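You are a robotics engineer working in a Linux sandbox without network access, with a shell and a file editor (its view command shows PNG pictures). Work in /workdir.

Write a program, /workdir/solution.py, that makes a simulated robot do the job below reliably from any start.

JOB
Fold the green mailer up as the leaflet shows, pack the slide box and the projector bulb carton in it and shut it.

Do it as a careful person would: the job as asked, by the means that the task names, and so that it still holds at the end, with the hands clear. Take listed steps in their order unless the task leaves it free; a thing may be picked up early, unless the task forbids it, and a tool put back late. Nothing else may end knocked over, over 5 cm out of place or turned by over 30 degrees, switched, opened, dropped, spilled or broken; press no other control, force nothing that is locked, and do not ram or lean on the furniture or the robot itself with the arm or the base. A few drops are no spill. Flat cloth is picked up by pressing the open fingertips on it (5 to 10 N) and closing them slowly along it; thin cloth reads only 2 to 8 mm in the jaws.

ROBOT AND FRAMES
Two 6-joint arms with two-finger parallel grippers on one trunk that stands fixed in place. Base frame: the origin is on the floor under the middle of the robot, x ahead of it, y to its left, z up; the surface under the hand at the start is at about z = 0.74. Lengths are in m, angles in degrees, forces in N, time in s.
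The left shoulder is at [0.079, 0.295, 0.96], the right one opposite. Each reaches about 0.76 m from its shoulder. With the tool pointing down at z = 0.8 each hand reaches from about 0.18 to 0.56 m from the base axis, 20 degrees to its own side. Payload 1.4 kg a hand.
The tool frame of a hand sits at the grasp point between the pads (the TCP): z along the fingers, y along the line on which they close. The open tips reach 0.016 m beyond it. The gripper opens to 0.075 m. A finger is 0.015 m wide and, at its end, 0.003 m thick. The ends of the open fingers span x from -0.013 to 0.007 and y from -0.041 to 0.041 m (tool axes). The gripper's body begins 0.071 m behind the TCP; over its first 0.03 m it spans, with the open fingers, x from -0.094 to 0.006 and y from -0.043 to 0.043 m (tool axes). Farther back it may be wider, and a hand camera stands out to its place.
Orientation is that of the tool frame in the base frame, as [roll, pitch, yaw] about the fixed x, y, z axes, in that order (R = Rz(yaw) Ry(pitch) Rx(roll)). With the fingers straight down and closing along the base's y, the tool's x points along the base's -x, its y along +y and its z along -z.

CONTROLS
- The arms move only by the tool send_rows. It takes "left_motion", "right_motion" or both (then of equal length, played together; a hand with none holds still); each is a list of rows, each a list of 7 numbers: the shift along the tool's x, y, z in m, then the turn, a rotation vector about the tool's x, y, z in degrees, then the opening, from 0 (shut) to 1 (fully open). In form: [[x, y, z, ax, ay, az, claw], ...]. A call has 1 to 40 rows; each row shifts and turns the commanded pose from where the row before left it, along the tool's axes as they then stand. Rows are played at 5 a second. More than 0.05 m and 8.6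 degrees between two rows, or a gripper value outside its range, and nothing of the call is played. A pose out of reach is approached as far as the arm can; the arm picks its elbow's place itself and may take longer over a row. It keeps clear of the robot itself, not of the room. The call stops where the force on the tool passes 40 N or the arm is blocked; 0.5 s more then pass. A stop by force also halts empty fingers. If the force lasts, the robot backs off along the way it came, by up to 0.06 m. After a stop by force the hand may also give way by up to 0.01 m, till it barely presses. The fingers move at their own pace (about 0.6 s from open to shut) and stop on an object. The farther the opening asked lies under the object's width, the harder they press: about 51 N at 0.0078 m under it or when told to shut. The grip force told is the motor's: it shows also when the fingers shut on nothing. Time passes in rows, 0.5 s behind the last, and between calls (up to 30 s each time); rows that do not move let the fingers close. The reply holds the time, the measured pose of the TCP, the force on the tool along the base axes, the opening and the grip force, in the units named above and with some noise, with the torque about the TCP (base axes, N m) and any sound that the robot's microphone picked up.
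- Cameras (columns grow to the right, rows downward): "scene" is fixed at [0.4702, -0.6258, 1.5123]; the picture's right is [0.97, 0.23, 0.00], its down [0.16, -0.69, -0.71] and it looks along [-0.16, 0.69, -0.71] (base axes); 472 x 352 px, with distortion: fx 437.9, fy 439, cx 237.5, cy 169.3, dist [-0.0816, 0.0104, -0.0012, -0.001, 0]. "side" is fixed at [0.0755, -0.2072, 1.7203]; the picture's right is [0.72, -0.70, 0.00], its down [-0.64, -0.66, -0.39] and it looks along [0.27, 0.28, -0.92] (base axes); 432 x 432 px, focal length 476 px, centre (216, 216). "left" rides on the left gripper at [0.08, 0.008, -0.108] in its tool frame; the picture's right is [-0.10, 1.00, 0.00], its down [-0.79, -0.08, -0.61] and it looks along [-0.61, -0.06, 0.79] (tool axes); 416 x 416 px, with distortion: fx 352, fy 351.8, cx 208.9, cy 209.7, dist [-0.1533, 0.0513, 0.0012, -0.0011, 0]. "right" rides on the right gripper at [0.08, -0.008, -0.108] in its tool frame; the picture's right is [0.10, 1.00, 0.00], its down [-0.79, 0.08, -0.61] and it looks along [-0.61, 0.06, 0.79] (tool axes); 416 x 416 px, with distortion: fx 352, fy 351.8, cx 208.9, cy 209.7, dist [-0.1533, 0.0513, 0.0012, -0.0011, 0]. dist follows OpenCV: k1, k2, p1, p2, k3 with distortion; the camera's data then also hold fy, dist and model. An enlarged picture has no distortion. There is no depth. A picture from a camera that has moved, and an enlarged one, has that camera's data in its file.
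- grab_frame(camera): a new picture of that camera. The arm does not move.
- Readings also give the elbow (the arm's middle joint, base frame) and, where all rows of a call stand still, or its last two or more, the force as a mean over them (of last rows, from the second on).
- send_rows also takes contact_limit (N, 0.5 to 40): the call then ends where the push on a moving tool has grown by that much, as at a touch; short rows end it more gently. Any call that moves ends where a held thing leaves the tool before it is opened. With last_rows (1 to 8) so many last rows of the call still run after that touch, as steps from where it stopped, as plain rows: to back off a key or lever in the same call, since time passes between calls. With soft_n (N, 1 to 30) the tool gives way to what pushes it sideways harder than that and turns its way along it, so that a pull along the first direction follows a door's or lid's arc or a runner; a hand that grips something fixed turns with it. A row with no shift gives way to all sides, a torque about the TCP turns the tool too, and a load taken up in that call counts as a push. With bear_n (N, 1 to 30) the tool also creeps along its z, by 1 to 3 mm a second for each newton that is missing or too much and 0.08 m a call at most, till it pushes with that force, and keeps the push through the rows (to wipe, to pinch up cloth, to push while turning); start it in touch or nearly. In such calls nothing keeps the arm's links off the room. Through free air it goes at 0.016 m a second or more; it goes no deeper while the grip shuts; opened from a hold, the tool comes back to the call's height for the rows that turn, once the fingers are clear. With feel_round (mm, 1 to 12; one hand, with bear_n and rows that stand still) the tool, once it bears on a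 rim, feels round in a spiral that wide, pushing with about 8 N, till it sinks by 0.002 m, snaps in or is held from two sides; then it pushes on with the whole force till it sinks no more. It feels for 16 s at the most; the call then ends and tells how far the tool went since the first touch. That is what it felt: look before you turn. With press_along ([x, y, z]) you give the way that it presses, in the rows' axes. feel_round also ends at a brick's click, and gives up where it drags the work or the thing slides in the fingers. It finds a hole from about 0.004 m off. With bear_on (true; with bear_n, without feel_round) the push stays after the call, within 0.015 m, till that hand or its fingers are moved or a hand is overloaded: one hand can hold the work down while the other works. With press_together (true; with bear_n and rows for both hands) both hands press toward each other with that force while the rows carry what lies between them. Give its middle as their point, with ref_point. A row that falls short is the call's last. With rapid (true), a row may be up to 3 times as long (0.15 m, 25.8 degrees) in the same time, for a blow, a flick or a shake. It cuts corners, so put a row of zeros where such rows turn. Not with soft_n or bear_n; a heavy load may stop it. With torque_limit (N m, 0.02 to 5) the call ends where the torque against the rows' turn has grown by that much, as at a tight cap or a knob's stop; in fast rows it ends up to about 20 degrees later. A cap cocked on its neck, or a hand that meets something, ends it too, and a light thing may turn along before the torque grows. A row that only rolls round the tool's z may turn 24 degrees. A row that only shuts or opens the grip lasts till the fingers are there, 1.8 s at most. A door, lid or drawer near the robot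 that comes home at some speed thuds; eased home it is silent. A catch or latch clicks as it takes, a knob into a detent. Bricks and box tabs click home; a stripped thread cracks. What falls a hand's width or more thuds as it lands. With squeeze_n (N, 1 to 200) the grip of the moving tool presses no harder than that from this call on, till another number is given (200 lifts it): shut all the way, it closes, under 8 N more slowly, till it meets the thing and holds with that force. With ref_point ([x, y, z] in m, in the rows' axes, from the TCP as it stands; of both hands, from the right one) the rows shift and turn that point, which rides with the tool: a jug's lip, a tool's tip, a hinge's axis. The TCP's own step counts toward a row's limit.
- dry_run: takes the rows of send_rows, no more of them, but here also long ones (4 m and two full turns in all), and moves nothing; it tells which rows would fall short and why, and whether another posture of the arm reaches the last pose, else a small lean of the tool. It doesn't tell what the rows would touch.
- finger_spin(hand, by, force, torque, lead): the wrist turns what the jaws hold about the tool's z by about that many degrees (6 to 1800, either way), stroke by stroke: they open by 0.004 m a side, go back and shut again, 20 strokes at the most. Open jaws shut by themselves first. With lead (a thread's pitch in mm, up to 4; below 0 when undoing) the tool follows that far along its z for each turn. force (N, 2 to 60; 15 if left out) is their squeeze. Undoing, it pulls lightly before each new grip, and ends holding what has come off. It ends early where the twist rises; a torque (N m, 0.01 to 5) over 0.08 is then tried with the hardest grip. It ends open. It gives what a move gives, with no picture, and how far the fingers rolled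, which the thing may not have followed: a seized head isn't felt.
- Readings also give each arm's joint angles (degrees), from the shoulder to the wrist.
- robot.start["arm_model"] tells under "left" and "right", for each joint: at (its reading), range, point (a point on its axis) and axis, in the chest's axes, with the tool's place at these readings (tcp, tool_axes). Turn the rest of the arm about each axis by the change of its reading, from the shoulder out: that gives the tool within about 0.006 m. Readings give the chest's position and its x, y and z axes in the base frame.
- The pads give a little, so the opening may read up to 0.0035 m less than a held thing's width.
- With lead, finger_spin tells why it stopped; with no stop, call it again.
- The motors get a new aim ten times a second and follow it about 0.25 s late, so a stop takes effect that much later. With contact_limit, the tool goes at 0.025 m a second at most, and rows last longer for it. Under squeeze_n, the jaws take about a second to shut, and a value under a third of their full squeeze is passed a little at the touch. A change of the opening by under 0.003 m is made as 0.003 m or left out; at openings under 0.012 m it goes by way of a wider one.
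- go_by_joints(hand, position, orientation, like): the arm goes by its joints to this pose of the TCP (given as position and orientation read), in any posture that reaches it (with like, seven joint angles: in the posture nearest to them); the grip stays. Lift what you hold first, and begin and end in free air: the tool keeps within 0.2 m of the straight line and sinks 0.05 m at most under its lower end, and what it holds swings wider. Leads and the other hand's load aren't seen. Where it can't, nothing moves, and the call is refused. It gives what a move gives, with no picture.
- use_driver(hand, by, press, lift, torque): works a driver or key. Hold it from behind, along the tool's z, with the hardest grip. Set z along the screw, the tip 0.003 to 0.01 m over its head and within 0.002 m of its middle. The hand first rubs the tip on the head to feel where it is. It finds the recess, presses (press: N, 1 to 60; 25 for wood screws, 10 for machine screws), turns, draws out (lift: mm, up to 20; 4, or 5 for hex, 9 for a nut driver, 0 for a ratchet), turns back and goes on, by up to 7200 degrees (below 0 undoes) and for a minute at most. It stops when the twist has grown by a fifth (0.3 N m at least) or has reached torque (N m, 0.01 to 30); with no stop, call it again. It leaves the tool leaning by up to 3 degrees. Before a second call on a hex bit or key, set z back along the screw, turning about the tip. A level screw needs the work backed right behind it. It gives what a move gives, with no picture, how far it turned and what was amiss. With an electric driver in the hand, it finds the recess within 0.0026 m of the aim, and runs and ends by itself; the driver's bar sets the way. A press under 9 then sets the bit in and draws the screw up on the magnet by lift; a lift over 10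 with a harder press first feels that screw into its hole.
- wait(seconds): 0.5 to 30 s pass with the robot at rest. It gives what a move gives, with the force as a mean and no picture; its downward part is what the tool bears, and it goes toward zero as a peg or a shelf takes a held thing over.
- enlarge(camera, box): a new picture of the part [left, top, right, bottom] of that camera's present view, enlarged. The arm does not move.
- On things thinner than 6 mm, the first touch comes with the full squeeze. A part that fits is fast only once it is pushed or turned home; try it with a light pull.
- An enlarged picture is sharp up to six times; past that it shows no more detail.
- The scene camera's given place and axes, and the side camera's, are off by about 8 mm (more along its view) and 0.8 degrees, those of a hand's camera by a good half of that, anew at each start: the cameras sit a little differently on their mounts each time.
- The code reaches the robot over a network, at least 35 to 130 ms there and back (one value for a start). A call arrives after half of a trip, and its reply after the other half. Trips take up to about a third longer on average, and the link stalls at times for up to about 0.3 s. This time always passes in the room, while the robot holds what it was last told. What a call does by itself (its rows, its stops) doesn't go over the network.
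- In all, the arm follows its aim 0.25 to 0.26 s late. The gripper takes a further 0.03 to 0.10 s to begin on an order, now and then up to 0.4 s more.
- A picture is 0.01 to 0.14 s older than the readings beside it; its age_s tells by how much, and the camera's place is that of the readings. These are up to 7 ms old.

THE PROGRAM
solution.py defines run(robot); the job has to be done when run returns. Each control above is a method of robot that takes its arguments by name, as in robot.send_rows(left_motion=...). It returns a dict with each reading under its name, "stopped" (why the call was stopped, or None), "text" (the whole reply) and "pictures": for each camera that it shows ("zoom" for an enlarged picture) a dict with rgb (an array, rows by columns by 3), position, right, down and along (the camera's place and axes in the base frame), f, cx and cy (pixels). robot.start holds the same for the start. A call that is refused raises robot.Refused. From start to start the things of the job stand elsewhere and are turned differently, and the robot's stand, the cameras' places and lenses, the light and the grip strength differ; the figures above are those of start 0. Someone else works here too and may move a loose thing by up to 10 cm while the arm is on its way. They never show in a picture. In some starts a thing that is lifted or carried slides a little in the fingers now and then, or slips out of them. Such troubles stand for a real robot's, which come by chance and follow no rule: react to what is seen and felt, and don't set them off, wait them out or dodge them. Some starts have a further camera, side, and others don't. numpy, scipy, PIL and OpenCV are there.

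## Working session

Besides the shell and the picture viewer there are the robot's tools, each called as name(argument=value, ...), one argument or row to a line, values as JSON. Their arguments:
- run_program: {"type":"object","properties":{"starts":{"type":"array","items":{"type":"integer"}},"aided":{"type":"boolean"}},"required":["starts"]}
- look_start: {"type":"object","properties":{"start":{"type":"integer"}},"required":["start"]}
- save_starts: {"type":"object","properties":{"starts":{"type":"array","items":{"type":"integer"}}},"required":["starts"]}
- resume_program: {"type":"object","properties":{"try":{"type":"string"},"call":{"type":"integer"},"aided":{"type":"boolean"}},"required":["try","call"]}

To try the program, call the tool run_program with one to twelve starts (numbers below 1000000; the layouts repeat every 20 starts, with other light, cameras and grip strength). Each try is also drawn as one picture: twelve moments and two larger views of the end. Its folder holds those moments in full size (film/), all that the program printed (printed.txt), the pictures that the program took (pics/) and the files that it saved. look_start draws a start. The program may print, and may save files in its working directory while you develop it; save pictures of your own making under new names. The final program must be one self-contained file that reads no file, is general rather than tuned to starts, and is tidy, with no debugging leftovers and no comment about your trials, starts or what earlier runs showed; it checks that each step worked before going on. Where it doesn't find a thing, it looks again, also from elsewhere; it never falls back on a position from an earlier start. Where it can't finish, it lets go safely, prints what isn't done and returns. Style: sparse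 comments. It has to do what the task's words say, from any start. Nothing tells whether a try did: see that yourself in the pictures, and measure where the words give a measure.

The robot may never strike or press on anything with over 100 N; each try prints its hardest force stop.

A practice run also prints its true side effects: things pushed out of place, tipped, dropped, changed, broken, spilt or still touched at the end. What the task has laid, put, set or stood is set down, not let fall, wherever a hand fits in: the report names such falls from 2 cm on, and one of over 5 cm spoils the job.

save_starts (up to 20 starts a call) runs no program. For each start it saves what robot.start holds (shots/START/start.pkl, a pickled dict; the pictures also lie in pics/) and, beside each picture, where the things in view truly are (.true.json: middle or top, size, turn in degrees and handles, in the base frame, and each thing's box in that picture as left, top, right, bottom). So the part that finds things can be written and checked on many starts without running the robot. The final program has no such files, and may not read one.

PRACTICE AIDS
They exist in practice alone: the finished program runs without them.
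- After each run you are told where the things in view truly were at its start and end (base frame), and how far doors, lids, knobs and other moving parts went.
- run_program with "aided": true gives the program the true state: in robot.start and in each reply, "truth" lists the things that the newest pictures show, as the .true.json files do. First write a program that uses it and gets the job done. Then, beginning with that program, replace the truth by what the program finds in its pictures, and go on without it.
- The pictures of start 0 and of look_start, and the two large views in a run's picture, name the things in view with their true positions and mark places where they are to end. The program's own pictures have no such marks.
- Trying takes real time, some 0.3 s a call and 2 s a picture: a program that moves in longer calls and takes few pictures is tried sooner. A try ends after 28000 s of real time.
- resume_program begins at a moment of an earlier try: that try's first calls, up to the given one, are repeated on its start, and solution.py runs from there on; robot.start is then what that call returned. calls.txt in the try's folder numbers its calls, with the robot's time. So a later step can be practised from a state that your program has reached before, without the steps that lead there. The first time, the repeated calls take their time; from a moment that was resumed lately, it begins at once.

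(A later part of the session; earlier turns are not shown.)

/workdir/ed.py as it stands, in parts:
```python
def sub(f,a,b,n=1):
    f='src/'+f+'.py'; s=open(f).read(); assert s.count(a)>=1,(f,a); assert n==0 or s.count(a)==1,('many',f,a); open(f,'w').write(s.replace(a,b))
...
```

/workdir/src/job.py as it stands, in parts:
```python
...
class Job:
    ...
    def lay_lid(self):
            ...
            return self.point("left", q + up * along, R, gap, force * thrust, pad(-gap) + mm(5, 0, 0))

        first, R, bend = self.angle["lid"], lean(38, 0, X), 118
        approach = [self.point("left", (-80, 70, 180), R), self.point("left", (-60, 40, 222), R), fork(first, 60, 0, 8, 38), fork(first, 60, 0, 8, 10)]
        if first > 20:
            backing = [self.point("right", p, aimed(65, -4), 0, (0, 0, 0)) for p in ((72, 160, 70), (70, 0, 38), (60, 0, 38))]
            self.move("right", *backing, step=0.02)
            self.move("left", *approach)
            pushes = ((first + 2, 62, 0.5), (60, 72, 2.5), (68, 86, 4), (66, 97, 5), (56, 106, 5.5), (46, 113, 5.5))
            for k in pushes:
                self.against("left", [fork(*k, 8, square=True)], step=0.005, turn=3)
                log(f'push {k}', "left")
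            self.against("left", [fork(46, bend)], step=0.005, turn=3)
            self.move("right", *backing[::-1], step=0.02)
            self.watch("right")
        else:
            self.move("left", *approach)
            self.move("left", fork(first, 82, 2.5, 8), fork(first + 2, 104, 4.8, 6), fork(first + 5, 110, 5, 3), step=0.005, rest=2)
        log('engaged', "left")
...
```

```bash
cd /workdir && python3 - <<'EOF'
from ed import *
sub('job','''            pushes = ((first + 2, 62, 0.5), (60, 72, 2.5), (68, 86, 4), (66, 97, 5), (56, 106, 5.5), (46, 113, 5.5))
            for k in pushes:
''','''            for k in ((first + 2, 62, 0.5), (60, 72, 2.5), (68, 86, 4), (66, 97, 5), (56, 106, 5.5), (46, 113, 5.5)):
''')
EOF
python3 fin.py && python3 -m pyflakes solution.py; grep -n '#' solution.py; cat src/room.py src/sight.py src/eyes.py; sed -n 296,320p src/job.py
```

```text
used once: ['run']
idle in over_back {'attempt'}
idle in left_wing {'attempt'}
idle in right_wing {'attempt'}
idle in step {'attempt'}
idle in step {'attempt'}
1723 lines; longest 180 ['log(']
183:        self.taken = None  # where the item in the hand came from
820:# The hand's tilt, bearing and roll while a flap of the lid is at 0, 30, 90, 120, 150 and 170 degrees.


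TABLE = 0.74
SIZE = {"slide box": mm(100, 54, 19), "bulb carton": mm(85, 40, 19)}
LABEL = {"slide box": mm(87, 41), "bulb carton": mm(76, 31)}
LENGTH = 0.2746
PARK = {"left": pose([0.47, 0.3, TABLE]), "right": pose([0.455, -0.272, TABLE])}


def station(x):
    return pose([x, 0, TABLE + HALF])


def rectangle(T, low, high):
    return at(T, [(low[0], low[1], 0), (high[0], low[1], 0), (high[0], high[1], 0), (low[0], high[1], 0)])


def footprint(name, T, fingers=0.0):
    half = SIZE[name] / 2 + fingers * Y
    return rectangle(T, -half, half)


def sweep(A, B):
    """The ground that the flat mailer covers on its way from A to B."""
    return [at(blend(A, B, s), np.pad(p[3], ((0, 0), (0, 1)))) for s in np.linspace(0, 1, 12) for p in PANELS.values()]


ELBOW_ROOM = [rectangle(station(0), mm(150, -232), mm(575, 245)), rectangle(station(0), mm(270, -340), mm(392, 340))]
TABLE_HALVES = [np.mgrid[0.25:0.7:5j, -0.05:0.5:5j, TABLE:TABLE:1j].reshape(3, -1).T * (1, s, 1) for s in (1, -1)]


class Ground:
    """How far places on the table are from a set of outlines."""

    CELL, CORNER = 0.004, np.array([0, -0.7])

    def __init__(self, outlines):
        free = np.ones((350, 250), np.uint8)
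        for outline in outlines:
            cv2.fillPoly(free, [self.cells(outline)], 0)
        self.room = self.CELL * cv2.distanceTransform(free, cv2.DIST_L2, 5)

    def cells(self, points):
        return np.clip((points[:, :2] - self.CORNER) / self.CELL + 0.5, 0, (249, 349)).astype(np.int32)

    def around(self, outline):
        edge = np.linspace(outline, np.roll(outline, 1, 0), 12).reshape(-1, 3)
        return self.room[tuple(self.cells(edge).T[::-1])].min()


def grasps(steep=False):
    """Tool poses in an item's frame, the best first. The last ones take a far item by its near end."""
    leans = [(pitch, 0, 0) for pitch in ((0, 12) if steep else (12, 0, 25, -15, 35, -30))]
    leans += [] if steep else [(pitch, roll, 0) for pitch in (12, 30, -30) for roll in (10, -10)] + [(pitch, roll, 22) for pitch in (35, 44) for roll in (0, 10, -10)]
    return [pose(R=rot(Z, yaw)) @ placed((-end, 0, 9 + abs(pitch) / 10), rot(Y, -pitch) @ rot(X, roll) @ lean(0)) for pitch, roll, end in leans for yaw in (0, 180)]


def spots(side):
    """Places to put an item down on that side, the best first."""
    best = PARK[side]
    grid = [pose([x, y, TABLE], rot(Z, yaw)) for x in np.arange(0.325, 0.5, 0.015) for y in np.arange(-0.28, 0.3, 0.0125) for yaw in (0, 90)
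            if (x < 0.48 or yaw) and y * best[1, 3] > 0]
    return [best] + sorted(grid, key=lambda T: np.linalg.norm(T[:3, 3] - best[:3, 3]))




def chart():
    """A map of the flat blank that numbers its panels, and points along their edges: panel, place, outward normal, cut or creased."""
    cells, rim = np.full((1000, 1200), 255, np.uint8), []
    for k, (*_, outline) in enumerate(PANELS.values()):
        cv2.fillPoly(cells, [np.round(16 * (2000 * outline + (300, 500))).astype(np.int32)], k, shift=4)
        outward = np.sign(cv2.contourArea(outline.astype(np.float32), True))
        for a, b in zip(outline, np.roll(outline, -1, 0)):
            n = int(np.linalg.norm(b - a) / 0.005)
            rim += [(k, *(a + (i + 0.5) / n * (b - a)), 0, *np.cross([*unit(b - a), 0], outward * Z)) for i in range(n)]
    rim = np.array(rim)
    return cells, rim[:, 0].astype(int), rim[:, 1:4], rim[:, 4:]


def panel_at(p):
    cell = np.clip(2000 * p[..., :2] + (300.5, 500.5), 0, (1199, 999)).astype(int)
    return CHART[cell[..., 1], cell[..., 0]]


def lineage(name):
    return [name] + lineage(PANELS[name][0]) if name else []


CHART, RIM_PANEL, RIM, RIM_OUT = chart()
CUT = panel_at(RIM + 0.001 * RIM_OUT) == 255
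MOVES = np.array([[name in lineage(panel) for name in ["base"] * 6 + CREASES] for panel in PANELS])


def stacked(frame, angle):
    return np.array(list(panel_poses(frame, angle).values()))


def faces(angle, step):
    """Points all over the mailer, in its own frame."""
    p = np.mgrid[-0.12:0.28:step, -0.22:0.22:step, :1].reshape(3, -1).T
    return np.vstack([at(T, p[panel_at(p) == k]) for k, T in enumerate(stacked(np.eye(4), angle))])


def box(xs, ys, zs):
    return [(x, y, z) for x in xs for y in ys for z in zs]


def arm_parts(arm):
    """Sets of points whose hulls cover an arm."""
    g = 500 * arm.opening
    T, joints = arm.true(), at(arm.stand, arm.kin.chain(arm.true_q())[1])
    hand = [box((-6, 8), (s * g, s * (g + 3)), [16]) + box((-85, 8), (s * g, s * (g + 22)), [-55]) for s in (1, -1)]
    hand += [box((-98, 8), (-g - 45, g + 45), (-55, -90)), box((-80, -10), (-35, 35), (-90, -200))]
    hand += [box((-15, 75), (-12, 12), (-118, -130)), box((70, 106), (-26, 26), (-112, -140))]
    links = np.vstack([np.linspace(a, b, 12) for a, b in zip(joints[:4], joints[1:5])])
    return [at(T, mm(*part)) for part in hand] + [p + 0.036 * np.array(box(*[(-1, 1)] * 3)) for p in links]


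def camera_pose(cam):
    return pose(cam["position"], Rot.from_matrix(np.column_stack([cam["right"], cam["down"], cam["along"]])).as_matrix())


def nudge(x):
    return pose(x[:3], Rot.from_rotvec(x[3:6], degrees=True).as_matrix())


def twists(T):
    """The motions of a shift along each axis of T and of a degree's turn about it."""
    a = T[:3, :3].T
    return np.block([[a, 0 * a], [np.radians(np.cross(T[:3, 3], a)), np.radians(a)]])


class View:
    """A picture without distortion, taken from the pose T. What the arms hide counts as unknown."""

    def __init__(self, name, cam, T, hulls):
        self.name, self.T, self.told = name, T, camera_pose(cam)
        self.f, self.c = np.array([cam["f"], cam.get("fy", cam["f"])]), np.array([cam["cx"], cam["cy"]])
        K = np.array([[self.f[0], 0, self.c[0]], [0, self.f[1], self.c[1]], [0, 0, 1]])
        self.rgb = cv2.undistort(np.float32(cam["rgb"]), K, np.array(cam.get("dist", np.zeros(5)), float))
        free = np.ones(self.rgb.shape[:2], np.uint8)
        for hull in hulls:
            if at(inv(T), hull)[:, 2].min() > 0.012:
                cv2.fillConvexPoly(free, cv2.convexHull(self.project(hull).astype(np.int32)), 0)
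        self.free = np.float32(cv2.erode(free, np.ones((9, 9))))
        self.logs = cv2.split(np.log(cv2.GaussianBlur(self.rgb + 6, (0, 0), 0.7)))
        self.light = cv2.GaussianBlur(self.rgb[..., 1] + 6, (0, 0), 4)
        self.tint = cv2.GaussianBlur(self.rgb @ np.float32([-0.59, 1, -0.41]), (0, 0), 0.7) / self.light / 0.3
        self.pale = self.free * np.clip(2 - 2.5 * np.abs(self.tint), 0, 1)
        self.white = self.pale * np.clip((self.rgb[..., 1] - 170) / 40, 0, 1)
        self.green = np.float32(np.clip(3 * self.tint - 1.5, -self.free, 1))

    def paint(self, name):
        """How much each pixel has of an item's colour."""
        if name == "slide box":
            return self.free * np.clip(-self.tint - 0.4, 0, 1)
        return self.free * np.clip(2.5 * cv2.GaussianBlur(self.rgb @ np.float32([-0.85, 0, 1]), (0, 0), 0.7) / self.light - 0.1, 0, 1)

    def label(self, name, P, gain, glare):
        """For each three points, one in each third of P: is the first on a pale label, and the second on the item's rim?
        With glare it also counts if the second is whitened, and the third is off the item."""
        inner, rim, outer = np.split(self.project(P), 3, 1)
        red, green, blue = (self.read(channel, inner) - self.read(channel, rim) for channel in self.logs)
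        hue = (green - red) / 0.45 if name == "slide box" else (red - blue) / 0.2
        plain = np.clip(gain * np.minimum(green / 0.35, hue), 0, 1) * self.read(self.pale, inner) * self.read(self.free, rim)
        if not glare:
            return plain
        step = self.read(self.logs[1], rim) - self.read(self.logs[1], outer)
        return 0.8 * np.maximum(plain, np.clip(gain * step / 0.3, 0, 1) * self.read(self.white, rim) * self.read(self.free, outer))

    def project(self, P):
        local = at(inv(self.T), P)
        return np.where(local[..., 2:] > 0.01, local[..., :2] / np.maximum(local[..., 2:], 0.01) * self.f + self.c, -99)

    def rays(self, uv):
        return np.c_[(uv - self.c) / self.f, np.ones(len(uv))] @ self.T[:3, :3].T

    def read(self, image, uv):
        return cv2.remap(image, np.float32(uv).reshape(len(uv), -1, 2), None, cv2.INTER_LINEAR).reshape(uv.shape[:-1])

    def cast(self, poses, uv):
        """The number of the panel that each pixel would show, or -1."""
        eye = np.einsum("kij,ki->kj", poses[:, :3, :3], self.T[:3, 3] - poses[:, :3, 3])[:, None]
        rays = self.rays(uv) @ poses[:, :3, :3] + 1e-12
        depth = (np.sign(eye[..., 2]) * HALF - eye[..., 2]) / rays[..., 2]
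        hit = (panel_at(eye + depth[..., None] * rays) == np.arange(len(poses))[:, None]) & (depth > 0)
        return np.where(hit.any(0), np.where(hit, depth, 9).argmin(0), -1)

    def edges(self, poses, reach):
        """Looks for the ends of the green faces, up to reach from where they should be.
        For each point: how clear its edge is, how far out it lies, how it answers a twist, and its panel."""
        R, eye = poses[RIM_PANEL, :3, :3], self.T[:3, 3]
        P, out = np.einsum("nij,nj->ni", R, RIM) + poses[RIM_PANEL, :3, 3], np.einsum("nij,nj->ni", R, RIM_OUT)
        P += HALF * R[..., 2] * np.sign(((eye - P) * R[..., 2]).sum(1))[:, None]
        across = np.cross(P - eye, np.cross(R[..., 2], out))
        across *= (np.sign((across * out).sum(1)) / np.linalg.norm(across, axis=1))[:, None]
        uv, normal = self.project(P), across @ self.T[:3, :2]
        normal /= np.linalg.norm(normal, axis=1)[:, None] + 1e-9
        scale = ((self.project(P + 0.001 * across) - uv) * normal).sum(1) / 0.001
        k = np.flatnonzero((self.read(self.free, uv + 2 * normal) > 0.9) & (scale > 0))
        rind = CUT[k] * 2 * HALF * scale[k] * np.sign(((eye - P[k]) * out[k]).sum(1)) * np.abs((R[k, :, 2] * across[k]).sum(1))
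        k = k[(self.cast(poses, uv[k] - 2 * normal[k]) == RIM_PANEL[k]) & ((self.cast(poses, uv[k] + 3 * normal[k]) < 0) | (rind > 1.5))]
        if not len(k):
            return np.zeros(0), np.zeros(0), np.zeros((0, 6)), k
        span = np.linspace(-1, 1, 31)
        steps = np.maximum(3, reach * scale[k])[:, None] * span
        half = np.maximum(1.2, steps[:, 16:17])
        inner, outer = (uv[k, None] + (steps + s * half)[..., None] * normal[k, None] for s in (-1, 1))
        behind, beyond = self.read(self.tint, inner), self.read(self.tint, outer)
        drop = behind - beyond
        liked = drop * (behind > 0.4) * (beyond < 0.55) * self.read(self.free, outer) * (1 - 0.4 * span ** 2)
        n, best = np.arange(len(k)), liked[:, 1:-1].argmax(1) + 1
        a, b, c = (drop[n, best + i] for i in (-1, 0, 1))
        miss = (steps[n, best] + steps[:, 16] * np.clip(0.5 * (a - c) / np.minimum(a - 2 * b + c, -1e-6), -1, 1)) / scale[k]
        return np.clip(4 * liked[n, best] - 0.8, 0, 1), miss, np.c_[across[k], np.cross(P[k], across[k])], RIM_PANEL[k]

    def agreement(self, poses):
        """How well the mailer, laid out so, explains the picture: by its area and by its edges."""
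        step = np.clip(0.005 * self.f[0] / np.linalg.norm(poses[0, :3, 3] - self.T[:3, 3]), 5, 9)
        uv = np.mgrid[2:self.rgb.shape[1]:step, 2:self.rgb.shape[0]:step].reshape(2, -1).T
        green = self.read(self.green, uv)
        clear, miss, _, _ = self.edges(poses, 0.004)
        return green[green != 0] @ (self.cast(poses, uv[green != 0]) >= 0) + 2 * (clear * np.exp(-(miss / 0.003) ** 2) - 0.3).sum()


def level(T, shift, yaw):
    return pose(T[:3, 3] + shift, rot(Z, yaw) @ T[:3, :3])


def scan(evidence, points, T, reach, turn, count=10):
    """The pose near T, on the table, where the points that ride on it gather most evidence."""
    shifts = np.mgrid[-1:1:(2 * count + 1) * 1j, -1:1:(2 * count + 1) * 1j, :1].reshape(3, -1).T * reach
    yaws = np.linspace(-turn, turn, 2 * count + 1)
    scores = np.array([evidence(at(level(T, 0, yaw), points) + shifts[:, None]) for yaw in yaws])
    yaw, shift = np.unravel_index((scores - 1e-3 * np.abs(yaws)[:, None] - np.linalg.norm(shifts, axis=1)).argmax(), scores.shape)
    return level(T, shifts[shift], yaws[yaw])


def greenness(views):
    return lambda P: sum(v.read(v.green, v.project(P)).sum(1) for v in views)


def fit(views, frame, angle, spread, play, reaches=(0.012, 0.008, 0.005, 0.003, 0.002)):
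    """Fits the mailer's frame and creases, each within its spread, to the edges seen. Each view may move by the play.
    Returns them with the information matrix of all these unknowns, and the share of edges found."""
    sigma = np.r_[spread, np.tile(np.repeat(play, 3), len(views))]
    x, n, cameras = np.zeros(len(sigma)), len(spread), [v.T for v in views]
    now, bent = frame, angle
    for reach in reaches:
        poses = stacked(now, bent)
        hinges = [(at(T, PANELS[c][1]), np.radians(T[:3, :3] @ PANELS[c][2])) for c, T in zip(CREASES, poses[1:])]
        motions = np.vstack([twists(now)] + [np.r_[np.cross(p, a), a] for p, a in hinges])
        seen = [v.edges(poses, reach) for v in views]
        J = np.hstack([np.vstack([W @ motions.T * MOVES[panel] for _, _, W, panel in seen]), block_diag(*[-s[2] @ twists(v.T).T for s, v in zip(seen, views)])])
        clear, miss = (np.concatenate([s[i] for s in seen]) for i in (0, 1))
        step = np.zeros(len(x))
        for width in (0.8 * reach, 0.5 * reach, 0.3 * reach, 0.3 * reach):
            weight = clear / (1 + ((miss - J @ step) / width) ** 2) ** 2 / (0.001 + 0.1 * reach) ** 2
            information = J.T * weight @ J + np.diag(sigma ** -2.0)
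            step = np.linalg.solve(information, J.T * weight @ miss - x / sigma ** 2)
        x += step
        now, bent = frame @ nudge(x), {c: angle[c] + d for c, d in zip(CREASES, x[6:])}
        for v, T, d in zip(views, cameras, x[n:].reshape(-1, 6)):
            v.T = T @ nudge(d)
    return now, bent, information, ((clear > 0.5) & (np.abs(miss) < 0.0015)).sum() / (len(clear) + 10)


def ring(name, grow):
    """Points round an item's label."""
    corners = rectangle(pose(Z * SIZE[name][2]), -LABEL[name] / 2 - grow, LABEL[name] / 2 + grow)
    return np.vstack([np.linspace(a, b, n + 2)[1:-1] for a, b, n in zip(corners, np.roll(corners, -1, 0), (8, 4, 8, 4))])


def match_label(views, name, near, glare=False):
    """How clearly the item's label shows in the best view, from 0 to 1, and the pose where it shows best."""
    if not views:
        return 0, near
    points = np.vstack([ring(name, grow) for grow in (-0.0025, 0.0025, 0.009)])

    def evidence(P):
        return sum(v.label(name, P, 0.5, glare).sum(1) for v in views)

    T = scan(evidence, points, scan(evidence, points, near, 0.045, 90, 15), 0.005, 8, 7)
    P = at(T, points)[None]
    score = max(v.label(name, P, 1, glare).sum() / max(v.read(v.free, v.project(P[:, :48])).sum() / 2, 18) for v in views)
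    if score < 0.6 and name == "slide box" and not glare:
        return max((score, T), match_label(views, name, near, True), key=lambda match: match[0])
    return score, T


def candidates(views, name):
    """Poses on the table where the item's colour shows, the likeliest first."""
    top = np.mgrid[0.15:0.8:0.005, -0.6:0.6:0.005, :1].transpose(1, 2, 3, 0)[:, :, 0] + Z * (TABLE + SIZE[name][2])
    amount, seen = np.zeros((2, *top.shape[:2]), np.float32)
    for v in views:
        amount += v.read(v.paint(name), v.project(top))
        seen += v.read(v.free, v.project(top))
    amount = cv2.GaussianBlur(amount / (seen + 1), (0, 0), 6)
    peaks = sorted(np.argwhere((amount == cv2.dilate(amount, np.ones((9, 9)))) & (amount > 0.015)), key=lambda k: -amount[tuple(k)])
    matches = [match_label(views, name, pose([*top[tuple(k)][:2], TABLE])) for k in peaks[:8]]
    return [T for score, T in sorted(matches, key=lambda m: -m[0]) if score > 0.06]


def track(views, frame, angle, doubt, loose):
    """Follows the mailer from its last frame and angles. The creases in doubt are searched over their ranges, the loose ones may
    have given a little. Returns the frame, the angles and the share of edges found."""
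    cameras, angle = [v.T for v in views], dict(angle)
    spread = np.r_[0.01, 0.01, 0.001, 1, 1, 4, [12 if c in doubt else 4 if c in loose else 1e-6 for c in CREASES]]
    for reaches in ((0.016, 0.012, 0.008, 0.005), (0.008, 0.005, 0.003, 0.002)):
        for c, (low, high) in doubt.items():
            options = np.arange(low, high + 1, 4.0)
            angle[c] = max(options, key=lambda a: sum(v.agreement(stacked(frame, {**angle, c: a})) for v in views) - 0.05 * abs(a - angle[c]))
        for v, T in zip(views, cameras):
            v.T = T
        frame, angle, _, share = fit(views, frame, angle, spread, (0.001, 0.12), reaches)
    return frame, {**angle, **{c: np.clip(angle[c], *span) for c, span in doubt.items()}}, share




RIGID = np.full(6 + len(CREASES), 1e-6)


class Eyes:
    """The cameras, and where they truly are."""

    def __init__(self, robot, arms):
        self.robot, self.arms, self.lens = robot, arms, robot.start["pictures"]
        self.fixed = [name for name in self.lens if name not in SIDES]
        self.slip = {name: np.eye(4) for name in self.lens}
        self.mount = {s: inv(arms[s].read) @ camera_pose(self.lens[s]) for s in SIDES}

    def place(self, name, told, q):
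        if name in SIDES:
            a = self.arms[name]
            told = a.stand @ a.kin.chain(q + a.offset)[0] @ self.mount[name]
        return told @ self.slip[name]

    def view(self, name, cam):
        told = camera_pose(cam)
        q = self.arms[name].bent(self.arms[name].kin.solve(told @ inv(self.mount[name]))[0]) if name in SIDES else None
        view = View(name, cam, self.place(name, told, q), [part for s in SIDES for part in arm_parts(self.arms[s])])
        view.q = q
        return view

    def grab(self, name):
        return self.view(name, self.arms.listen(self.robot.grab_frame(camera=name))["pictures"][name])

    def sees(self, name, points):
        """The share of these points that a picture would show."""
        T = self.arms[name].read @ self.mount[name] if name in SIDES else camera_pose(self.lens[name])
        view = self.view(name, dict(self.lens[name], position=T[:3, 3], right=T[:3, 0], down=T[:3, 1], along=T[:3, 2]))
        return view.read(view.free, view.project(points[None])).mean()

    def look(self, points, least=0.2, margin=12):
        """Pictures of these points from all cameras that show enough of them."""
        return [self.grab(name) if name in SIDES else self.zoom(name, points, margin) for name in self.lens if self.sees(name, points) > least]

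    def zoom(self, name, points, margin=12):
        """A picture from a fixed camera, enlarged round these points."""
        whole = self.view(name, self.lens[name])
        uv, size = whole.project(points), whole.free.shape[::-1]
        low, high = np.clip(uv.min(0) - margin, 0, size), np.clip(uv.max(0) + margin, 0, size)
        if (high - low).min() < 24:
            return self.grab(name)
        reply = self.robot.enlarge(camera=name, box=[int(x) for x in (*low, *high)])
        return self.view(name, self.arms.listen(reply)["pictures"]["zoom"])

    def align(self, view, frame, reach):
        """Moves a view till it shows the flat blank at that frame. Tells whether it is found."""
        flat = dict.fromkeys(CREASES, 0.0)
        view.T = frame @ inv(scan(greenness([view]), faces(flat, 0.016), frame, reach, 200 * reach, 8)) @ view.T
        fit([view], frame, flat, RIGID, (0.02, 3), (0.03, 0.02, 0.012))
        *_, information, share = fit([view], frame, flat, RIGID, (0.02, 3))
        view.blur, view.frame = np.linalg.inv(information[-6:, -6:]), frame
        return share > 0.55

    def calibrate(self, views, frame):
        """Finds the joints' offsets, the cameras' slips and the blank's frame that agree best with these aligned views.
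        Returns the frame and each view's misfit, in standard deviations."""
        camera = np.array([0.006, 0.006, 0.012, 0.6, 0.6, 0.6])
        sigma = np.r_[0.1, 0.1, 20, np.tile([2.5] * 6 + [0.003, 0.003, 0.003, 0.5, 1, 0.1], 2), np.ravel([camera * (0.6 if n in SIDES else 1) for n in self.lens])]

        def adopt(x):
            for a, (offset, stand) in zip(map(self.arms.__getitem__, SIDES), x[3:27].reshape(2, 2, 6)):
                a.offset, a.stand = offset, pose(a.kin.point[0]) @ nudge(stand) @ pose(-a.kin.point[0])
            self.slip = dict(zip(self.lens, map(nudge, x[27:].reshape(-1, 6))))
            return level(frame, [x[0], x[1], 0], x[2])

        def weight(v):
            blur = v.blur + np.diag(np.repeat((2e-4, 0.03), 3) ** 2)
            if v.name in SIDES:
                J = np.array([misfit(*(self.place(v.name, None, v.q + d) for d in (0, step))) for step in np.diag(np.repeat((0.08, 0.12), 3))])
                blur += J.T @ J
            return np.linalg.inv(np.linalg.cholesky(blur))

        def residuals(x):
            F = adopt(x * sigma)
            return np.r_[np.ravel([w @ misfit(F @ inv(v.frame) @ v.T, self.place(v.name, v.told, v.q)) for v, w in zip(views, weights)]), x]

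        weights = [weight(v) for v in views]
        x = least_squares(residuals, np.zeros(len(sigma)), method="lm", ftol=1e-3).x
        best = least_squares(residuals, x, loss="soft_l1", f_scale=2, ftol=1e-3)
        return adopt(best.x * sigma), np.sqrt((best.fun[:6 * len(views)].reshape(-1, 6) ** 2).mean(1))
                return True
            with self.attempt():
                side, G, spot = self.pick(name, lambda T: self.parking(name, T, needed, list(wanted)))
                self.travel(side, pose(0.012 * Z) @ spot @ G, height=0.775)
                self.put(side, spot @ G)
                self.move(side, Goal(pose(0.07 * Z) @ spot @ G))
                self.item[name] = spot
            self.find(name)
        return False

    def retire(self, *sides):
        """Takes the hands out of the way, to where their cameras overlook the table."""
        self.arms.go({s: [Goal(T) for T in (*self.arms[s].raised(self.arms[s].aim, 0.9), sided(s, REST))] for s in sides}, step=0.045, turn=8, rest=2)

    def tour(self, side):
        """Pictures of the blank from the hand's camera, in many postures."""
        centre = np.clip(at(self.frame, mm(60, 0, 0)), (0.35, -0.09, 0), (0.41, 0.09, 1))
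        mount, views = self.eyes.mount["left"], []
        for *posture, x, y, distance in TOUR:
            R = aimed(*posture)
            T = pose(centre) @ sided(side, pose(mm(x, y, 0) - R @ at(mount, mm(0, 0, distance)), R))
            try:
                self.move(side, Goal(T), step=0.045, turn=8, rest=2)
                views.append(self.eyes.grab(side))
            except Trouble:
python3.13: No module named pyflakes
```

```bash
cd /workdir && cp solution.py v/final_b.py && cp -r src v/src148
```

```text
(no output)
```

run_program(
  starts=[220,221,222,223,224,225,226,227,228,229,230,231],
)

```text
start 220: the program ran to its end; ended at 995 s after 650 calls; force stops 0; side effects: none; picture: runs/148_start220/film.png
truly, at the start (base frame, m): green mailer middle [0.27, 0.08, 0.741], turned -87.0 degrees; slide box middle [0.387, 0.28, 0.749], turned 113.0 degrees; green mailer inside top [0.274, 0.08, 0.743], turned -87.0 degrees; projector bulb carton middle [0.422, -0.182, 0.749], turned -169.0 degrees; steel wing nut middle [0.294, 0.696, 0.917], turned -90.0 degrees; pump strainer middle [0.325, 0.75, 0.904], turned -90.0 degrees; pump housing middle [0.334, 0.742, 0.869], turned -90.0 degrees; steel wing nut middle [0.387, 0.75, 0.917], turned -90.0 degrees; pump gasket middle [0.325, 0.75, 0.841], turned -90.0 degrees; worn impeller middle [0.22, 0.56, 0.753], turned -90.0 degrees; cartridge fuse middle [0.271, -0.48, 0.761], turned -90.0 degrees; cartridge fuse middle [0.319, -0.48, 0.761], turned -90.0 degrees; pump motor middle [0.325, 0.75, 0.828], turned -90.0 degrees; main plug middle [0.39, -0.48, 0.772], turned -90.0 degrees; knurled panel nut middle [0.21, -0.451, 0.755], turned -90.0 degrees; fuse parts board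 middle [0.3, -0.48, 0.752], turned -90.0 degrees
truly, at the end (base frame, m): green mailer middle [0.356, 0.015, 0.741], turned -90.0 degrees; slide box middle [0.357, 0.014, 0.752], turned 91.0 degrees; green mailer inside top [0.36, 0.015, 0.743], turned -90.0 degrees; projector bulb carton middle [0.357, 0.016, 0.771], turned -89.0 degrees; cartridge fuse middle [0.271, -0.48, 0.761], turned -90.0 degrees; cartridge fuse middle [0.319, -0.48, 0.761], turned -90.0 degrees; knurled panel nut middle [0.21, -0.451, 0.755], turned -90.0 degrees; main plug middle [0.39, -0.48, 0.772], turned -90.0 degrees; fuse parts board middle [0.3, -0.48, 0.752], turned -90.0 degrees; knurled panel nut middle [0.21, -0.509, 0.755], turned -90.0 degrees; scrap tray middle [0.4, 0.515, 0.754], turned -90.0 degrees; worn impeller middle [0.22, 0.56, 0.753], turned -90.0 degrees; steel wing nut middle [0.294, 0.696, 0.917], turned -90.0 degrees; pump strainer middle [0.325, 0.75, 0.904], turned -90.0 degrees; pump housing middle [0.334, 0.742, 0.869], turned -90.0 degrees; pump gasket middle [0.325, 0.75, 0.841], turned -90.0 degrees
truly, parts that move: green mailer left inner wall turns from 90 (shut) to 0 (open) degrees: -0 at the start, -0 to 109.6 on the way, 98.2 at the end; green mailer left wall top turns from 90 (shut) to 0 (open) degrees: -0 at the start, -0.3 to 91.9 on the way, 81 at the end; green mailer left outer wall turns from 90 (shut) to 0 (open) degrees: -0 at the start, -0.1 to 90.5 on the way, 89.6 at the end; green mailer back wall turns from 90 (shut) to 0 (open) degrees: -0 at the start, -0 to 97.4 on the way, 91.2 at the end; green mailer lid turns from 90 (shut) to 0 (open) degrees: -0 at the start, -6.5 to 91.5 on the way, 91.5 at the end; green mailer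 right back ear turns from 90 (shut) to 0 (open) degrees: 0 at the start, -14.7 to 171.1 on the way, 89.5 at the end; green mailer left back ear turns from 90 (shut) to 0 (open) degrees: 0 at the start, -15.8 to 172 on the way, 89.5 at the end; green mailer right lid wing turns from 90 (shut) to 0 (open) degrees: 0 at the start, -0.9 to 164.4 on the way, 92.1 at the end
Done: find the blank.
Done: make room.
Done: lift the back wall.
Done: fold the back wall.
Done: fold the front wall.
Done: turn the ears in.
Done: roll the left wall.
Done: roll the right wall.
Drawing back, as a move ended early (stopped in row 5 (left hand): the held thing left the tool; the commanded pose is now the measured one).
Done: pack the slide box and the bulb carton.
Done: fold the tuck and the wings.
Done: shut the lid.

start 221: the program ran to its end; ended at 786 s after 538 calls; force stops 0; side effects: none; picture: runs/148_start221/film.png
truly, at the start (base frame, m): green mailer middle [0.289, -0.032, 0.741], turned -78.0 degrees; slide box middle [0.599, 0.169, 0.749], turned 170.0 degrees; green mailer inside top [0.293, -0.032, 0.743], turned -78.0 degrees; projector bulb carton middle [0.365, -0.361, 0.749], turned 165.0 degrees; steel wing nut middle [0.344, 0.596, 0.917], turned -90.0 degrees; pump strainer middle [0.375, 0.65, 0.904], turned -90.0 degrees; pump housing middle [0.384, 0.642, 0.869], turned -90.0 degrees; steel wing nut middle [0.437, 0.65, 0.917], turned -90.0 degrees; pump gasket middle [0.375, 0.65, 0.841], turned -90.0 degrees; pump motor middle [0.375, 0.65, 0.828], turned -90.0 degrees; worn impeller middle [0.27, 0.46, 0.753], turned -90.0 degrees; scrap tray middle [0.45, 0.415, 0.754], turned -90.0 degrees; green mailer right inner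 wall middle [0.328, -0.215, 0.741], turned to -0.0 degrees (shut 90.0, open 0.0); green mailer right wall top middle [0.32, -0.181, 0.741], turned to -0.0 degrees (shut 90.0, open 0.0); green mailer right outer wall middle [0.313, -0.146, 0.741], turned to -0.0 degrees (shut 90.0, open 0.0); green mailer right back ear middle [0.391, -0.116, 0.741], turned to 0.0 degrees (shut 90.0, open 0.0)
truly, at the end (base frame, m): green mailer middle [0.351, 0.015, 0.741], turned -88.0 degrees; slide box middle [0.353, 0.016, 0.752], turned 92.0 degrees; green mailer inside top [0.355, 0.015, 0.743], turned -88.0 degrees; projector bulb carton middle [0.354, 0.012, 0.771], turned -87.0 degrees; steel wing nut middle [0.344, 0.596, 0.917], turned -90.0 degrees; worn impeller middle [0.27, 0.46, 0.753], turned -90.0 degrees; knurled panel nut middle [0.26, -0.551, 0.755], turned -90.0 degrees; pump strainer middle [0.375, 0.65, 0.904], turned -90.0 degrees; cartridge fuse middle [0.321, -0.58, 0.761], turned -90.0 degrees; pump housing middle [0.384, 0.642, 0.869], turned -90.0 degrees; cartridge fuse middle [0.369, -0.58, 0.761], turned -90.0 degrees; knurled panel nut middle [0.26, -0.609, 0.755], turned -90.0 degrees; steel wing nut middle [0.437, 0.65, 0.917], turned -90.0 degrees; scrap tray middle [0.45, 0.415, 0.754], turned -90.0 degrees; fuse parts board middle [0.35, -0.58, 0.752], turned -90.0 degrees; main plug middle [0.44, -0.58, 0.772], turned -90.0 degrees
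truly, parts that move: green mailer right inner wall turns from 90 (shut) to 0 (open) degrees: -0 at the start, -0.1 to 110.2 on the way, 90.5 at the end; green mailer right wall top turns from 90 (shut) to 0 (open) degrees: -0 at the start, -1.2 to 98.5 on the way, 88.8 at the end; green mailer right outer wall turns from 90 (shut) to 0 (open) degrees: -0 at the start, -1.3 to 90.5 on the way, 89.6 at the end; green mailer right back ear turns from 90 (shut) to 0 (open) degrees: 0 at the start, -14.4 to 171.9 on the way, 89.5 at the end; green mailer back wall turns from 90 (shut) to 0 (open) degrees: -0 at the start, -0 to 96.6 on the way, 91.2 at the end; green mailer lid turns from 90 (shut) to 0 (open) degrees: -0 at the start, -7.1 to 91.5 on the way, 91.5 at the end; green mailer left back ear turns from 90 (shut) to 0 (open) degrees: 0 at the start, -14.8 to 172 on the way, 89.5 at the end; green mailer left outer wall turns from 90 (shut) to 0 (open) degrees: -0 at the start, -0.1 to 90.6 on the way, 89.6 at the end
Done: find the blank.
Done: make room.
Done: lift the back wall.
Done: fold the back wall.
Done: fold the front wall.
Done: turn the ears in.
Done: roll the left wall.
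Done: roll the right wall.
Done: pack the slide box and the bulb carton.
Done: fold the tuck and the wings.
Done: shut the lid.

start 222: the program ran to its end; ended at 794 s after 564 calls; force stops 0; side effects: none; picture: runs/148_start222/film.png
truly, at the start (base frame, m): green mailer middle [0.349, 0.02, 0.741], turned -69.0 degrees; slide box middle [0.473, 0.265, 0.749], turned 4.0 degrees; green mailer inside top [0.352, 0.021, 0.743], turned -69.0 degrees; projector bulb carton middle [0.544, -0.142, 0.749], turned -158.0 degrees; knurled panel nut middle [0.31, -0.459, 0.755], turned -90.0 degrees; knurled panel nut middle [0.31, -0.401, 0.755], turned -90.0 degrees; cartridge fuse middle [0.371, -0.43, 0.761], turned -90.0 degrees; cartridge fuse middle [0.419, -0.43, 0.761], turned -90.0 degrees; fuse parts board middle [0.4, -0.43, 0.752], turned -90.0 degrees; worn impeller middle [0.32, 0.61, 0.753], turned -90.0 degrees; steel wing nut middle [0.394, 0.746, 0.917], turned -90.0 degrees; main plug middle [0.49, -0.43, 0.772], turned -90.0 degrees; panel cover middle [0.308, -0.68, 0.751], turned -90.0 degrees; pump strainer middle [0.425, 0.8, 0.904], turned -90.0 degrees; scrap tray middle [0.5, 0.565, 0.754], turned -90.0 degrees; pump housing middle [0.434, 0.792, 0.869], turned -90.0 degrees
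truly, at the end (base frame, m): green mailer middle [0.345, 0.018, 0.741], turned -88.0 degrees; slide box middle [0.345, 0.017, 0.752], turned -88.0 degrees; green mailer inside top [0.349, 0.018, 0.743], turned -88.0 degrees; projector bulb carton middle [0.346, 0.017, 0.771], turned -88.0 degrees; knurled panel nut middle [0.31, -0.401, 0.755], turned -90.0 degrees; knurled panel nut middle [0.31, -0.459, 0.755], turned -90.0 degrees; cartridge fuse middle [0.371, -0.43, 0.761], turned -90.0 degrees; cartridge fuse middle [0.419, -0.43, 0.761], turned -90.0 degrees; fuse parts board middle [0.4, -0.43, 0.752], turned -90.0 degrees; main plug middle [0.49, -0.43, 0.772], turned -90.0 degrees; worn impeller middle [0.32, 0.61, 0.753], turned -90.0 degrees; scrap tray middle [0.5, 0.565, 0.754], turned -90.0 degrees; panel cover middle [0.308, -0.68, 0.751], turned -90.0 degrees; steel wing nut middle [0.394, 0.746, 0.917], turned -90.0 degrees; green mailer left wall top middle [0.343, 0.098, 0.807], turned to 80.8 degrees (shut 90.0, open 0.0); green mailer left outer wall middle [0.342, 0.101, 0.774], turned to 89.6 degrees (shut 90.0, open 0.0)
truly, parts that move: green mailer left inner wall turns from 90 (shut) to 0 (open) degrees: -0 at the start, -0 to 107.2 on the way, 98.5 at the end; green mailer left wall top turns from 90 (shut) to 0 (open) degrees: -0 at the start, -0 to 91.6 on the way, 80.8 at the end; green mailer left outer wall turns from 90 (shut) to 0 (open) degrees: -0 at the start, -0.9 to 90.8 on the way, 89.6 at the end; green mailer back wall turns from 90 (shut) to 0 (open) degrees: -0 at the start, -0 to 100.7 on the way, 91.2 at the end; green mailer left back ear turns from 90 (shut) to 0 (open) degrees: 0 at the start, -15.5 to 169 on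 the way, 89.5 at the end; green mailer lid turns from 90 (shut) to 0 (open) degrees: -0 at the start, -6.8 to 91.5 on the way, 91.5 at the end; green mailer front wall turns from 90 (shut) to 0 (open) degrees: 0 at the start, 0 to 143.1 on the way, 89.2 at the end; green mailer right back ear turns from 90 (shut) to 0 (open) degrees: 0 at the start, -14.8 to 172 on the way, 89.5 at the end
Done: find the blank.
Done: make room.
Done: lift the back wall.
Done: fold the back wall.
Done: fold the front wall.
Done: turn the ears in.
Done: roll the left wall.
Done: roll the right wall.
Done: pack the slide box and the bulb carton.
Done: fold the tuck and the wings.
Done: shut the lid.

start 223: the program ran to its end; ended at 825 s after 576 calls; force stops 0; side effects: none; picture: runs/148_start223/film.png
truly, at the start (base frame, m): green mailer middle [0.31, -0.07, 0.741], turned -66.0 degrees; slide box middle [0.501, 0.238, 0.749], turned 115.0 degrees; green mailer inside top [0.313, -0.069, 0.743], turned -66.0 degrees; projector bulb carton middle [0.541, -0.211, 0.749], turned 42.0 degrees; green mailer right wall top middle [0.37, -0.21, 0.741], turned to -0.0 degrees (shut 90.0, open 0.0); green mailer right outer wall middle [0.356, -0.177, 0.741], turned to -0.0 degrees (shut 90.0, open 0.0); green mailer right front ear middle [0.275, -0.198, 0.741], turned to -0.0 degrees (shut 90.0, open 0.0); green mailer right inner wall middle [0.384, -0.242, 0.741], turned to -0.0 degrees (shut 90.0, open 0.0); green mailer right back ear middle [0.426, -0.131, 0.741], turned to 0.0 degrees (shut 90.0, open 0.0); steel wing nut middle [0.394, 0.646, 0.917], turned -90.0 degrees; green mailer front wall middle [0.233, -0.104, 0.741], turned to 0.0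 degrees (shut 90.0, open 0.0); worn impeller middle [0.32, 0.51, 0.753], turned -90.0 degrees; green mailer back wall middle [0.387, -0.037, 0.741], turned to -0.0 degrees (shut 90.0, open 0.0); green mailer right lid wing middle [0.5, -0.092, 0.741], turned to 0.0 degrees (shut 90.0, open 0.0); pump strainer middle [0.425, 0.7, 0.904], turned -90.0 degrees; pump housing middle [0.434, 0.692, 0.869], turned -90.0 degrees
truly, at the end (base frame, m): green mailer middle [0.358, 0.013, 0.741], turned -87.0 degrees; slide box middle [0.359, 0.012, 0.752], turned 93.0 degrees; green mailer inside top [0.362, 0.013, 0.743], turned -87.0 degrees; projector bulb carton middle [0.361, 0.01, 0.771], turned 93.0 degrees; knurled panel nut middle [0.31, -0.501, 0.755], turned -90.0 degrees; worn impeller middle [0.32, 0.51, 0.753], turned -90.0 degrees; cartridge fuse middle [0.371, -0.53, 0.761], turned -90.0 degrees; steel wing nut middle [0.394, 0.646, 0.917], turned -90.0 degrees; knurled panel nut middle [0.31, -0.559, 0.755], turned -90.0 degrees; cartridge fuse middle [0.419, -0.53, 0.761], turned -90.0 degrees; fuse parts board middle [0.4, -0.53, 0.752], turned -90.0 degrees; main plug middle [0.49, -0.53, 0.772], turned -90.0 degrees; pump strainer middle [0.425, 0.7, 0.904], turned -90.0 degrees; scrap tray middle [0.5, 0.465, 0.754], turned -90.0 degrees; pump housing middle [0.434, 0.692, 0.869], turned -90.0 degrees; pump gasket middle [0.425, 0.7, 0.841], turned -90.0 degrees
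truly, parts that move: green mailer right wall top turns from 90 (shut) to 0 (open) degrees: -0 at the start, -0.7 to 98.3 on the way, 88.1 at the end; green mailer right outer wall turns from 90 (shut) to 0 (open) degrees: -0 at the start, -1.8 to 90.5 on the way, 89.6 at the end; green mailer right front ear turns from 90 (shut) to 0 (open) degrees: -0 at the start, -19.9 to 172 on the way, 89.5 at the end; green mailer right inner wall turns from 90 (shut) to 0 (open) degrees: -0 at the start, -0 to 108.6 on the way, 91.2 at the end; green mailer right back ear turns from 90 (shut) to 0 (open) degrees: 0 at the start, -14.6 to 172 on the way, 89.5 at the end; green mailer front wall turns from 90 (shut) to 0 (open) degrees: 0 at the start, 0 to 145.3 on the way, 89.2 at the end; green mailer back wall turns from 90 (shut) to 0 (open) degrees: -0 at the start, -0 to 95.9 on the way, 91.2 at the end; green mailer right lid wing turns from 90 (shut) to 0 (open) degrees: 0 at the start, -1.2 to 168.9 on the way, 94.6 at the end
Done: find the blank.
Done: make room.
Done: lift the back wall.
Done: fold the back wall.
Done: fold the front wall.
Done: turn the ears in.
Done: roll the left wall.
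Done: roll the right wall.
Done: pack the slide box and the bulb carton.
Done: fold the tuck and the wings.
Done: shut the lid.

start 224: the program ran to its end; ended at 793 s after 565 calls; force stops 1, the hardest at 40 N; side effects: none; picture: runs/148_start224/film.png
truly, at the start (base frame, m): green mailer middle [0.392, -0.016, 0.741], turned -108.0 degrees; slide box middle [0.645, 0.254, 0.749], turned 171.0 degrees; green mailer inside top [0.396, -0.017, 0.743], turned -108.0 degrees; projector bulb carton middle [0.501, -0.25, 0.749], turned 116.0 degrees; worn impeller middle [0.32, 0.56, 0.753], turned -90.0 degrees; green mailer right wall top middle [0.344, -0.16, 0.741], turned to -0.0 degrees (shut 90.0, open 0.0); green mailer right outer wall middle [0.355, -0.126, 0.741], turned to -0.0 degrees (shut 90.0, open 0.0); green mailer right inner wall middle [0.333, -0.193, 0.741], turned to -0.0 degrees (shut 90.0, open 0.0); green mailer right back ear middle [0.438, -0.139, 0.741], turned to 0.0 degrees (shut 90.0, open 0.0); green mailer right front ear middle [0.281, -0.087, 0.741], turned to -0.0 degrees (shut 90.0, open 0.0); pump strainer middle [0.425, 0.75, 0.904], turned -90.0 degrees; pump housing middle [0.434, 0.742, 0.869], turned -90.0 degrees; green mailer right lid wing middle [0.519, -0.159, 0.741], turned to 0.0 degrees (shut 90.0, open 0.0); green mailer back wall middle [0.472, -0.043, 0.741], turned to -0.0 degrees (shut 90.0, open 0.0); pump gasket middle [0.425, 0.75, 0.841], turned -90.0 degrees; scrap tray middle [0.5, 0.515, 0.754], turned -90.0 degrees
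truly, at the end (base frame, m): green mailer middle [0.365, 0.012, 0.741], turned -87.0 degrees; slide box middle [0.365, 0.009, 0.752], turned 93.0 degrees; green mailer inside top [0.369, 0.012, 0.743], turned -87.0 degrees; projector bulb carton middle [0.37, 0.007, 0.771], turned -87.0 degrees; knurled panel nut middle [0.31, -0.451, 0.755], turned -90.0 degrees; knurled panel nut middle [0.31, -0.509, 0.755], turned -90.0 degrees; cartridge fuse middle [0.371, -0.48, 0.761], turned -90.0 degrees; cartridge fuse middle [0.419, -0.48, 0.761], turned -90.0 degrees; worn impeller middle [0.32, 0.56, 0.753], turned -90.0 degrees; fuse parts board middle [0.4, -0.48, 0.752], turned -90.0 degrees; main plug middle [0.49, -0.48, 0.772], turned -90.0 degrees; scrap tray middle [0.5, 0.515, 0.754], turned -90.0 degrees; green mailer left wall top middle [0.361, 0.092, 0.807], turned to 80.9 degrees (shut 90.0, open 0.0); panel cover middle [0.308, -0.73, 0.751], turned -90.0 degrees; green mailer left front ear middle [0.332, 0.09, 0.773], turned to 89.5 degrees (shut 90.0, open 0.0); green mailer left outer wall middle [0.361, 0.095, 0.774], turned to 89.6 degrees (shut 90.0, open 0.0)
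truly, parts that move: green mailer right wall top turns from 90 (shut) to 0 (open) degrees: -0 at the start, -1 to 98.3 on the way, 82.7 at the end; green mailer right outer wall turns from 90 (shut) to 0 (open) degrees: -0 at the start, -1.3 to 90.5 on the way, 89.6 at the end; green mailer right inner wall turns from 90 (shut) to 0 (open) degrees: -0 at the start, -0 to 107.4 on the way, 96.6 at the end; green mailer right back ear turns from 90 (shut) to 0 (open) degrees: 0 at the start, -14.4 to 172 on the way, 89.5 at the end; green mailer right front ear turns from 90 (shut) to 0 (open) degrees: -0 at the start, -19.3 to 172 on the way, 89.5 at the end; green mailer right lid wing turns from 90 (shut) to 0 (open) degrees: 0 at the start, -1 to 169.8 on the way, 95 at the end; green mailer back wall turns from 90 (shut) to 0 (open) degrees: -0 at the start, -0 to 94.4 on the way, 91.2 at the end; green mailer front wall turns from 90 (shut) to 0 (open) degrees: 0 at the start, 0 to 145.1 on the way, 89.2 at the end
Done: find the blank.
Done: make room.
Done: lift the back wall.
Done: fold the back wall.
Done: fold the front wall.
Done: turn the ears in.
Done: roll the left wall.
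Done: roll the right wall.
Done: pack the slide box and the bulb carton.
Done: fold the tuck and the wings.
Done: shut the lid.

start 225: the program ran to its end; ended at 821 s after 555 calls; force stops 0; side effects: none; picture: runs/148_start225/film.png
truly, at the start (base frame, m): green mailer middle [0.377, 0.095, 0.741], turned -79.0 degrees; slide box middle [0.543, 0.329, 0.749], turned -109.0 degrees; green mailer inside top [0.381, 0.096, 0.743], turned -79.0 degrees; projector bulb carton middle [0.558, -0.146, 0.749], turned 4.0 degrees; cartridge fuse middle [0.371, -0.43, 0.761], turned -90.0 degrees; cartridge fuse middle [0.419, -0.43, 0.761], turned -90.0 degrees; knurled panel nut middle [0.31, -0.459, 0.755], turned -90.0 degrees; steel wing nut middle [0.394, 0.746, 0.917], turned -90.0 degrees; knurled panel nut middle [0.31, -0.401, 0.755], turned -90.0 degrees; worn impeller middle [0.32, 0.61, 0.753], turned -90.0 degrees; fuse parts board middle [0.4, -0.43, 0.752], turned -90.0 degrees; main plug middle [0.49, -0.43, 0.772], turned -90.0 degrees; pump strainer middle [0.425, 0.8, 0.904], turned -90.0 degrees; pump housing middle [0.434, 0.792, 0.869], turned -90.0 degrees; pump gasket middle [0.425, 0.8, 0.841], turned -90.0 degrees; panel cover middle [0.308, -0.68, 0.751], turned -90.0 degrees
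truly, at the end (base frame, m): green mailer middle [0.37, 0.025, 0.741], turned -90.0 degrees; slide box middle [0.37, 0.026, 0.752], turned 90.0 degrees; green mailer inside top [0.374, 0.025, 0.743], turned -90.0 degrees; projector bulb carton middle [0.371, 0.022, 0.771], turned 90.0 degrees; knurled panel nut middle [0.31, -0.401, 0.755], turned -90.0 degrees; knurled panel nut middle [0.31, -0.459, 0.755], turned -90.0 degrees; cartridge fuse middle [0.371, -0.43, 0.761], turned -90.0 degrees; cartridge fuse middle [0.419, -0.43, 0.761], turned -90.0 degrees; fuse parts board middle [0.4, -0.43, 0.752], turned -90.0 degrees; main plug middle [0.49, -0.43, 0.772], turned -90.0 degrees; worn impeller middle [0.32, 0.61, 0.753], turned -90.0 degrees; panel cover middle [0.308, -0.68, 0.751], turned -90.0 degrees; steel wing nut middle [0.394, 0.746, 0.917], turned -90.0 degrees; scrap tray middle [0.5, 0.565, 0.754], turned -90.0 degrees; green mailer left wall top middle [0.37, 0.105, 0.807], turned to 80.5 degrees (shut 90.0, open 0.0); green mailer left front ear middle [0.341, 0.105, 0.773], turned to 89.5 degrees (shut 90.0, open 0.0)
truly, parts that move: green mailer left inner wall turns from 90 (shut) to 0 (open) degrees: -0 at the start, -0 to 109.6 on the way, 98.8 at the end; green mailer left wall top turns from 90 (shut) to 0 (open) degrees: -0 at the start, -0.1 to 89.5 on the way, 80.5 at the end; green mailer left outer wall turns from 90 (shut) to 0 (open) degrees: -0 at the start, -0.1 to 90.6 on the way, 89.6 at the end; green mailer left front ear turns from 90 (shut) to 0 (open) degrees: -0 at the start, -20.8 to 172 on the way, 89.5 at the end; green mailer back wall turns from 90 (shut) to 0 (open) degrees: -0 at the start, -0 to 95.8 on the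 way, 91.2 at the end; green mailer right back ear turns from 90 (shut) to 0 (open) degrees: 0 at the start, -14.6 to 172 on the way, 89.5 at the end; green mailer right outer wall turns from 90 (shut) to 0 (open) degrees: -0 at the start, -1.4 to 90.5 on the way, 89.6 at the end; green mailer front wall turns from 90 (shut) to 0 (open) degrees: 0 at the start, 0 to 145.7 on the way, 89.2 at the end
Done: find the blank.
Done: make room.
Done: lift the back wall.
Done: fold the back wall.
Done: fold the front wall.
Done: turn the ears in.
Done: roll the left wall.
Done: roll the right wall.
Done: pack the slide box and the bulb carton.
Done: fold the tuck and the wings.
Done: shut the lid.

start 226: the program ran to its end; ended at 931 s after 632 calls; force stops 1, the hardest at 40 N; side effects: none; picture: runs/148_start226/film.png
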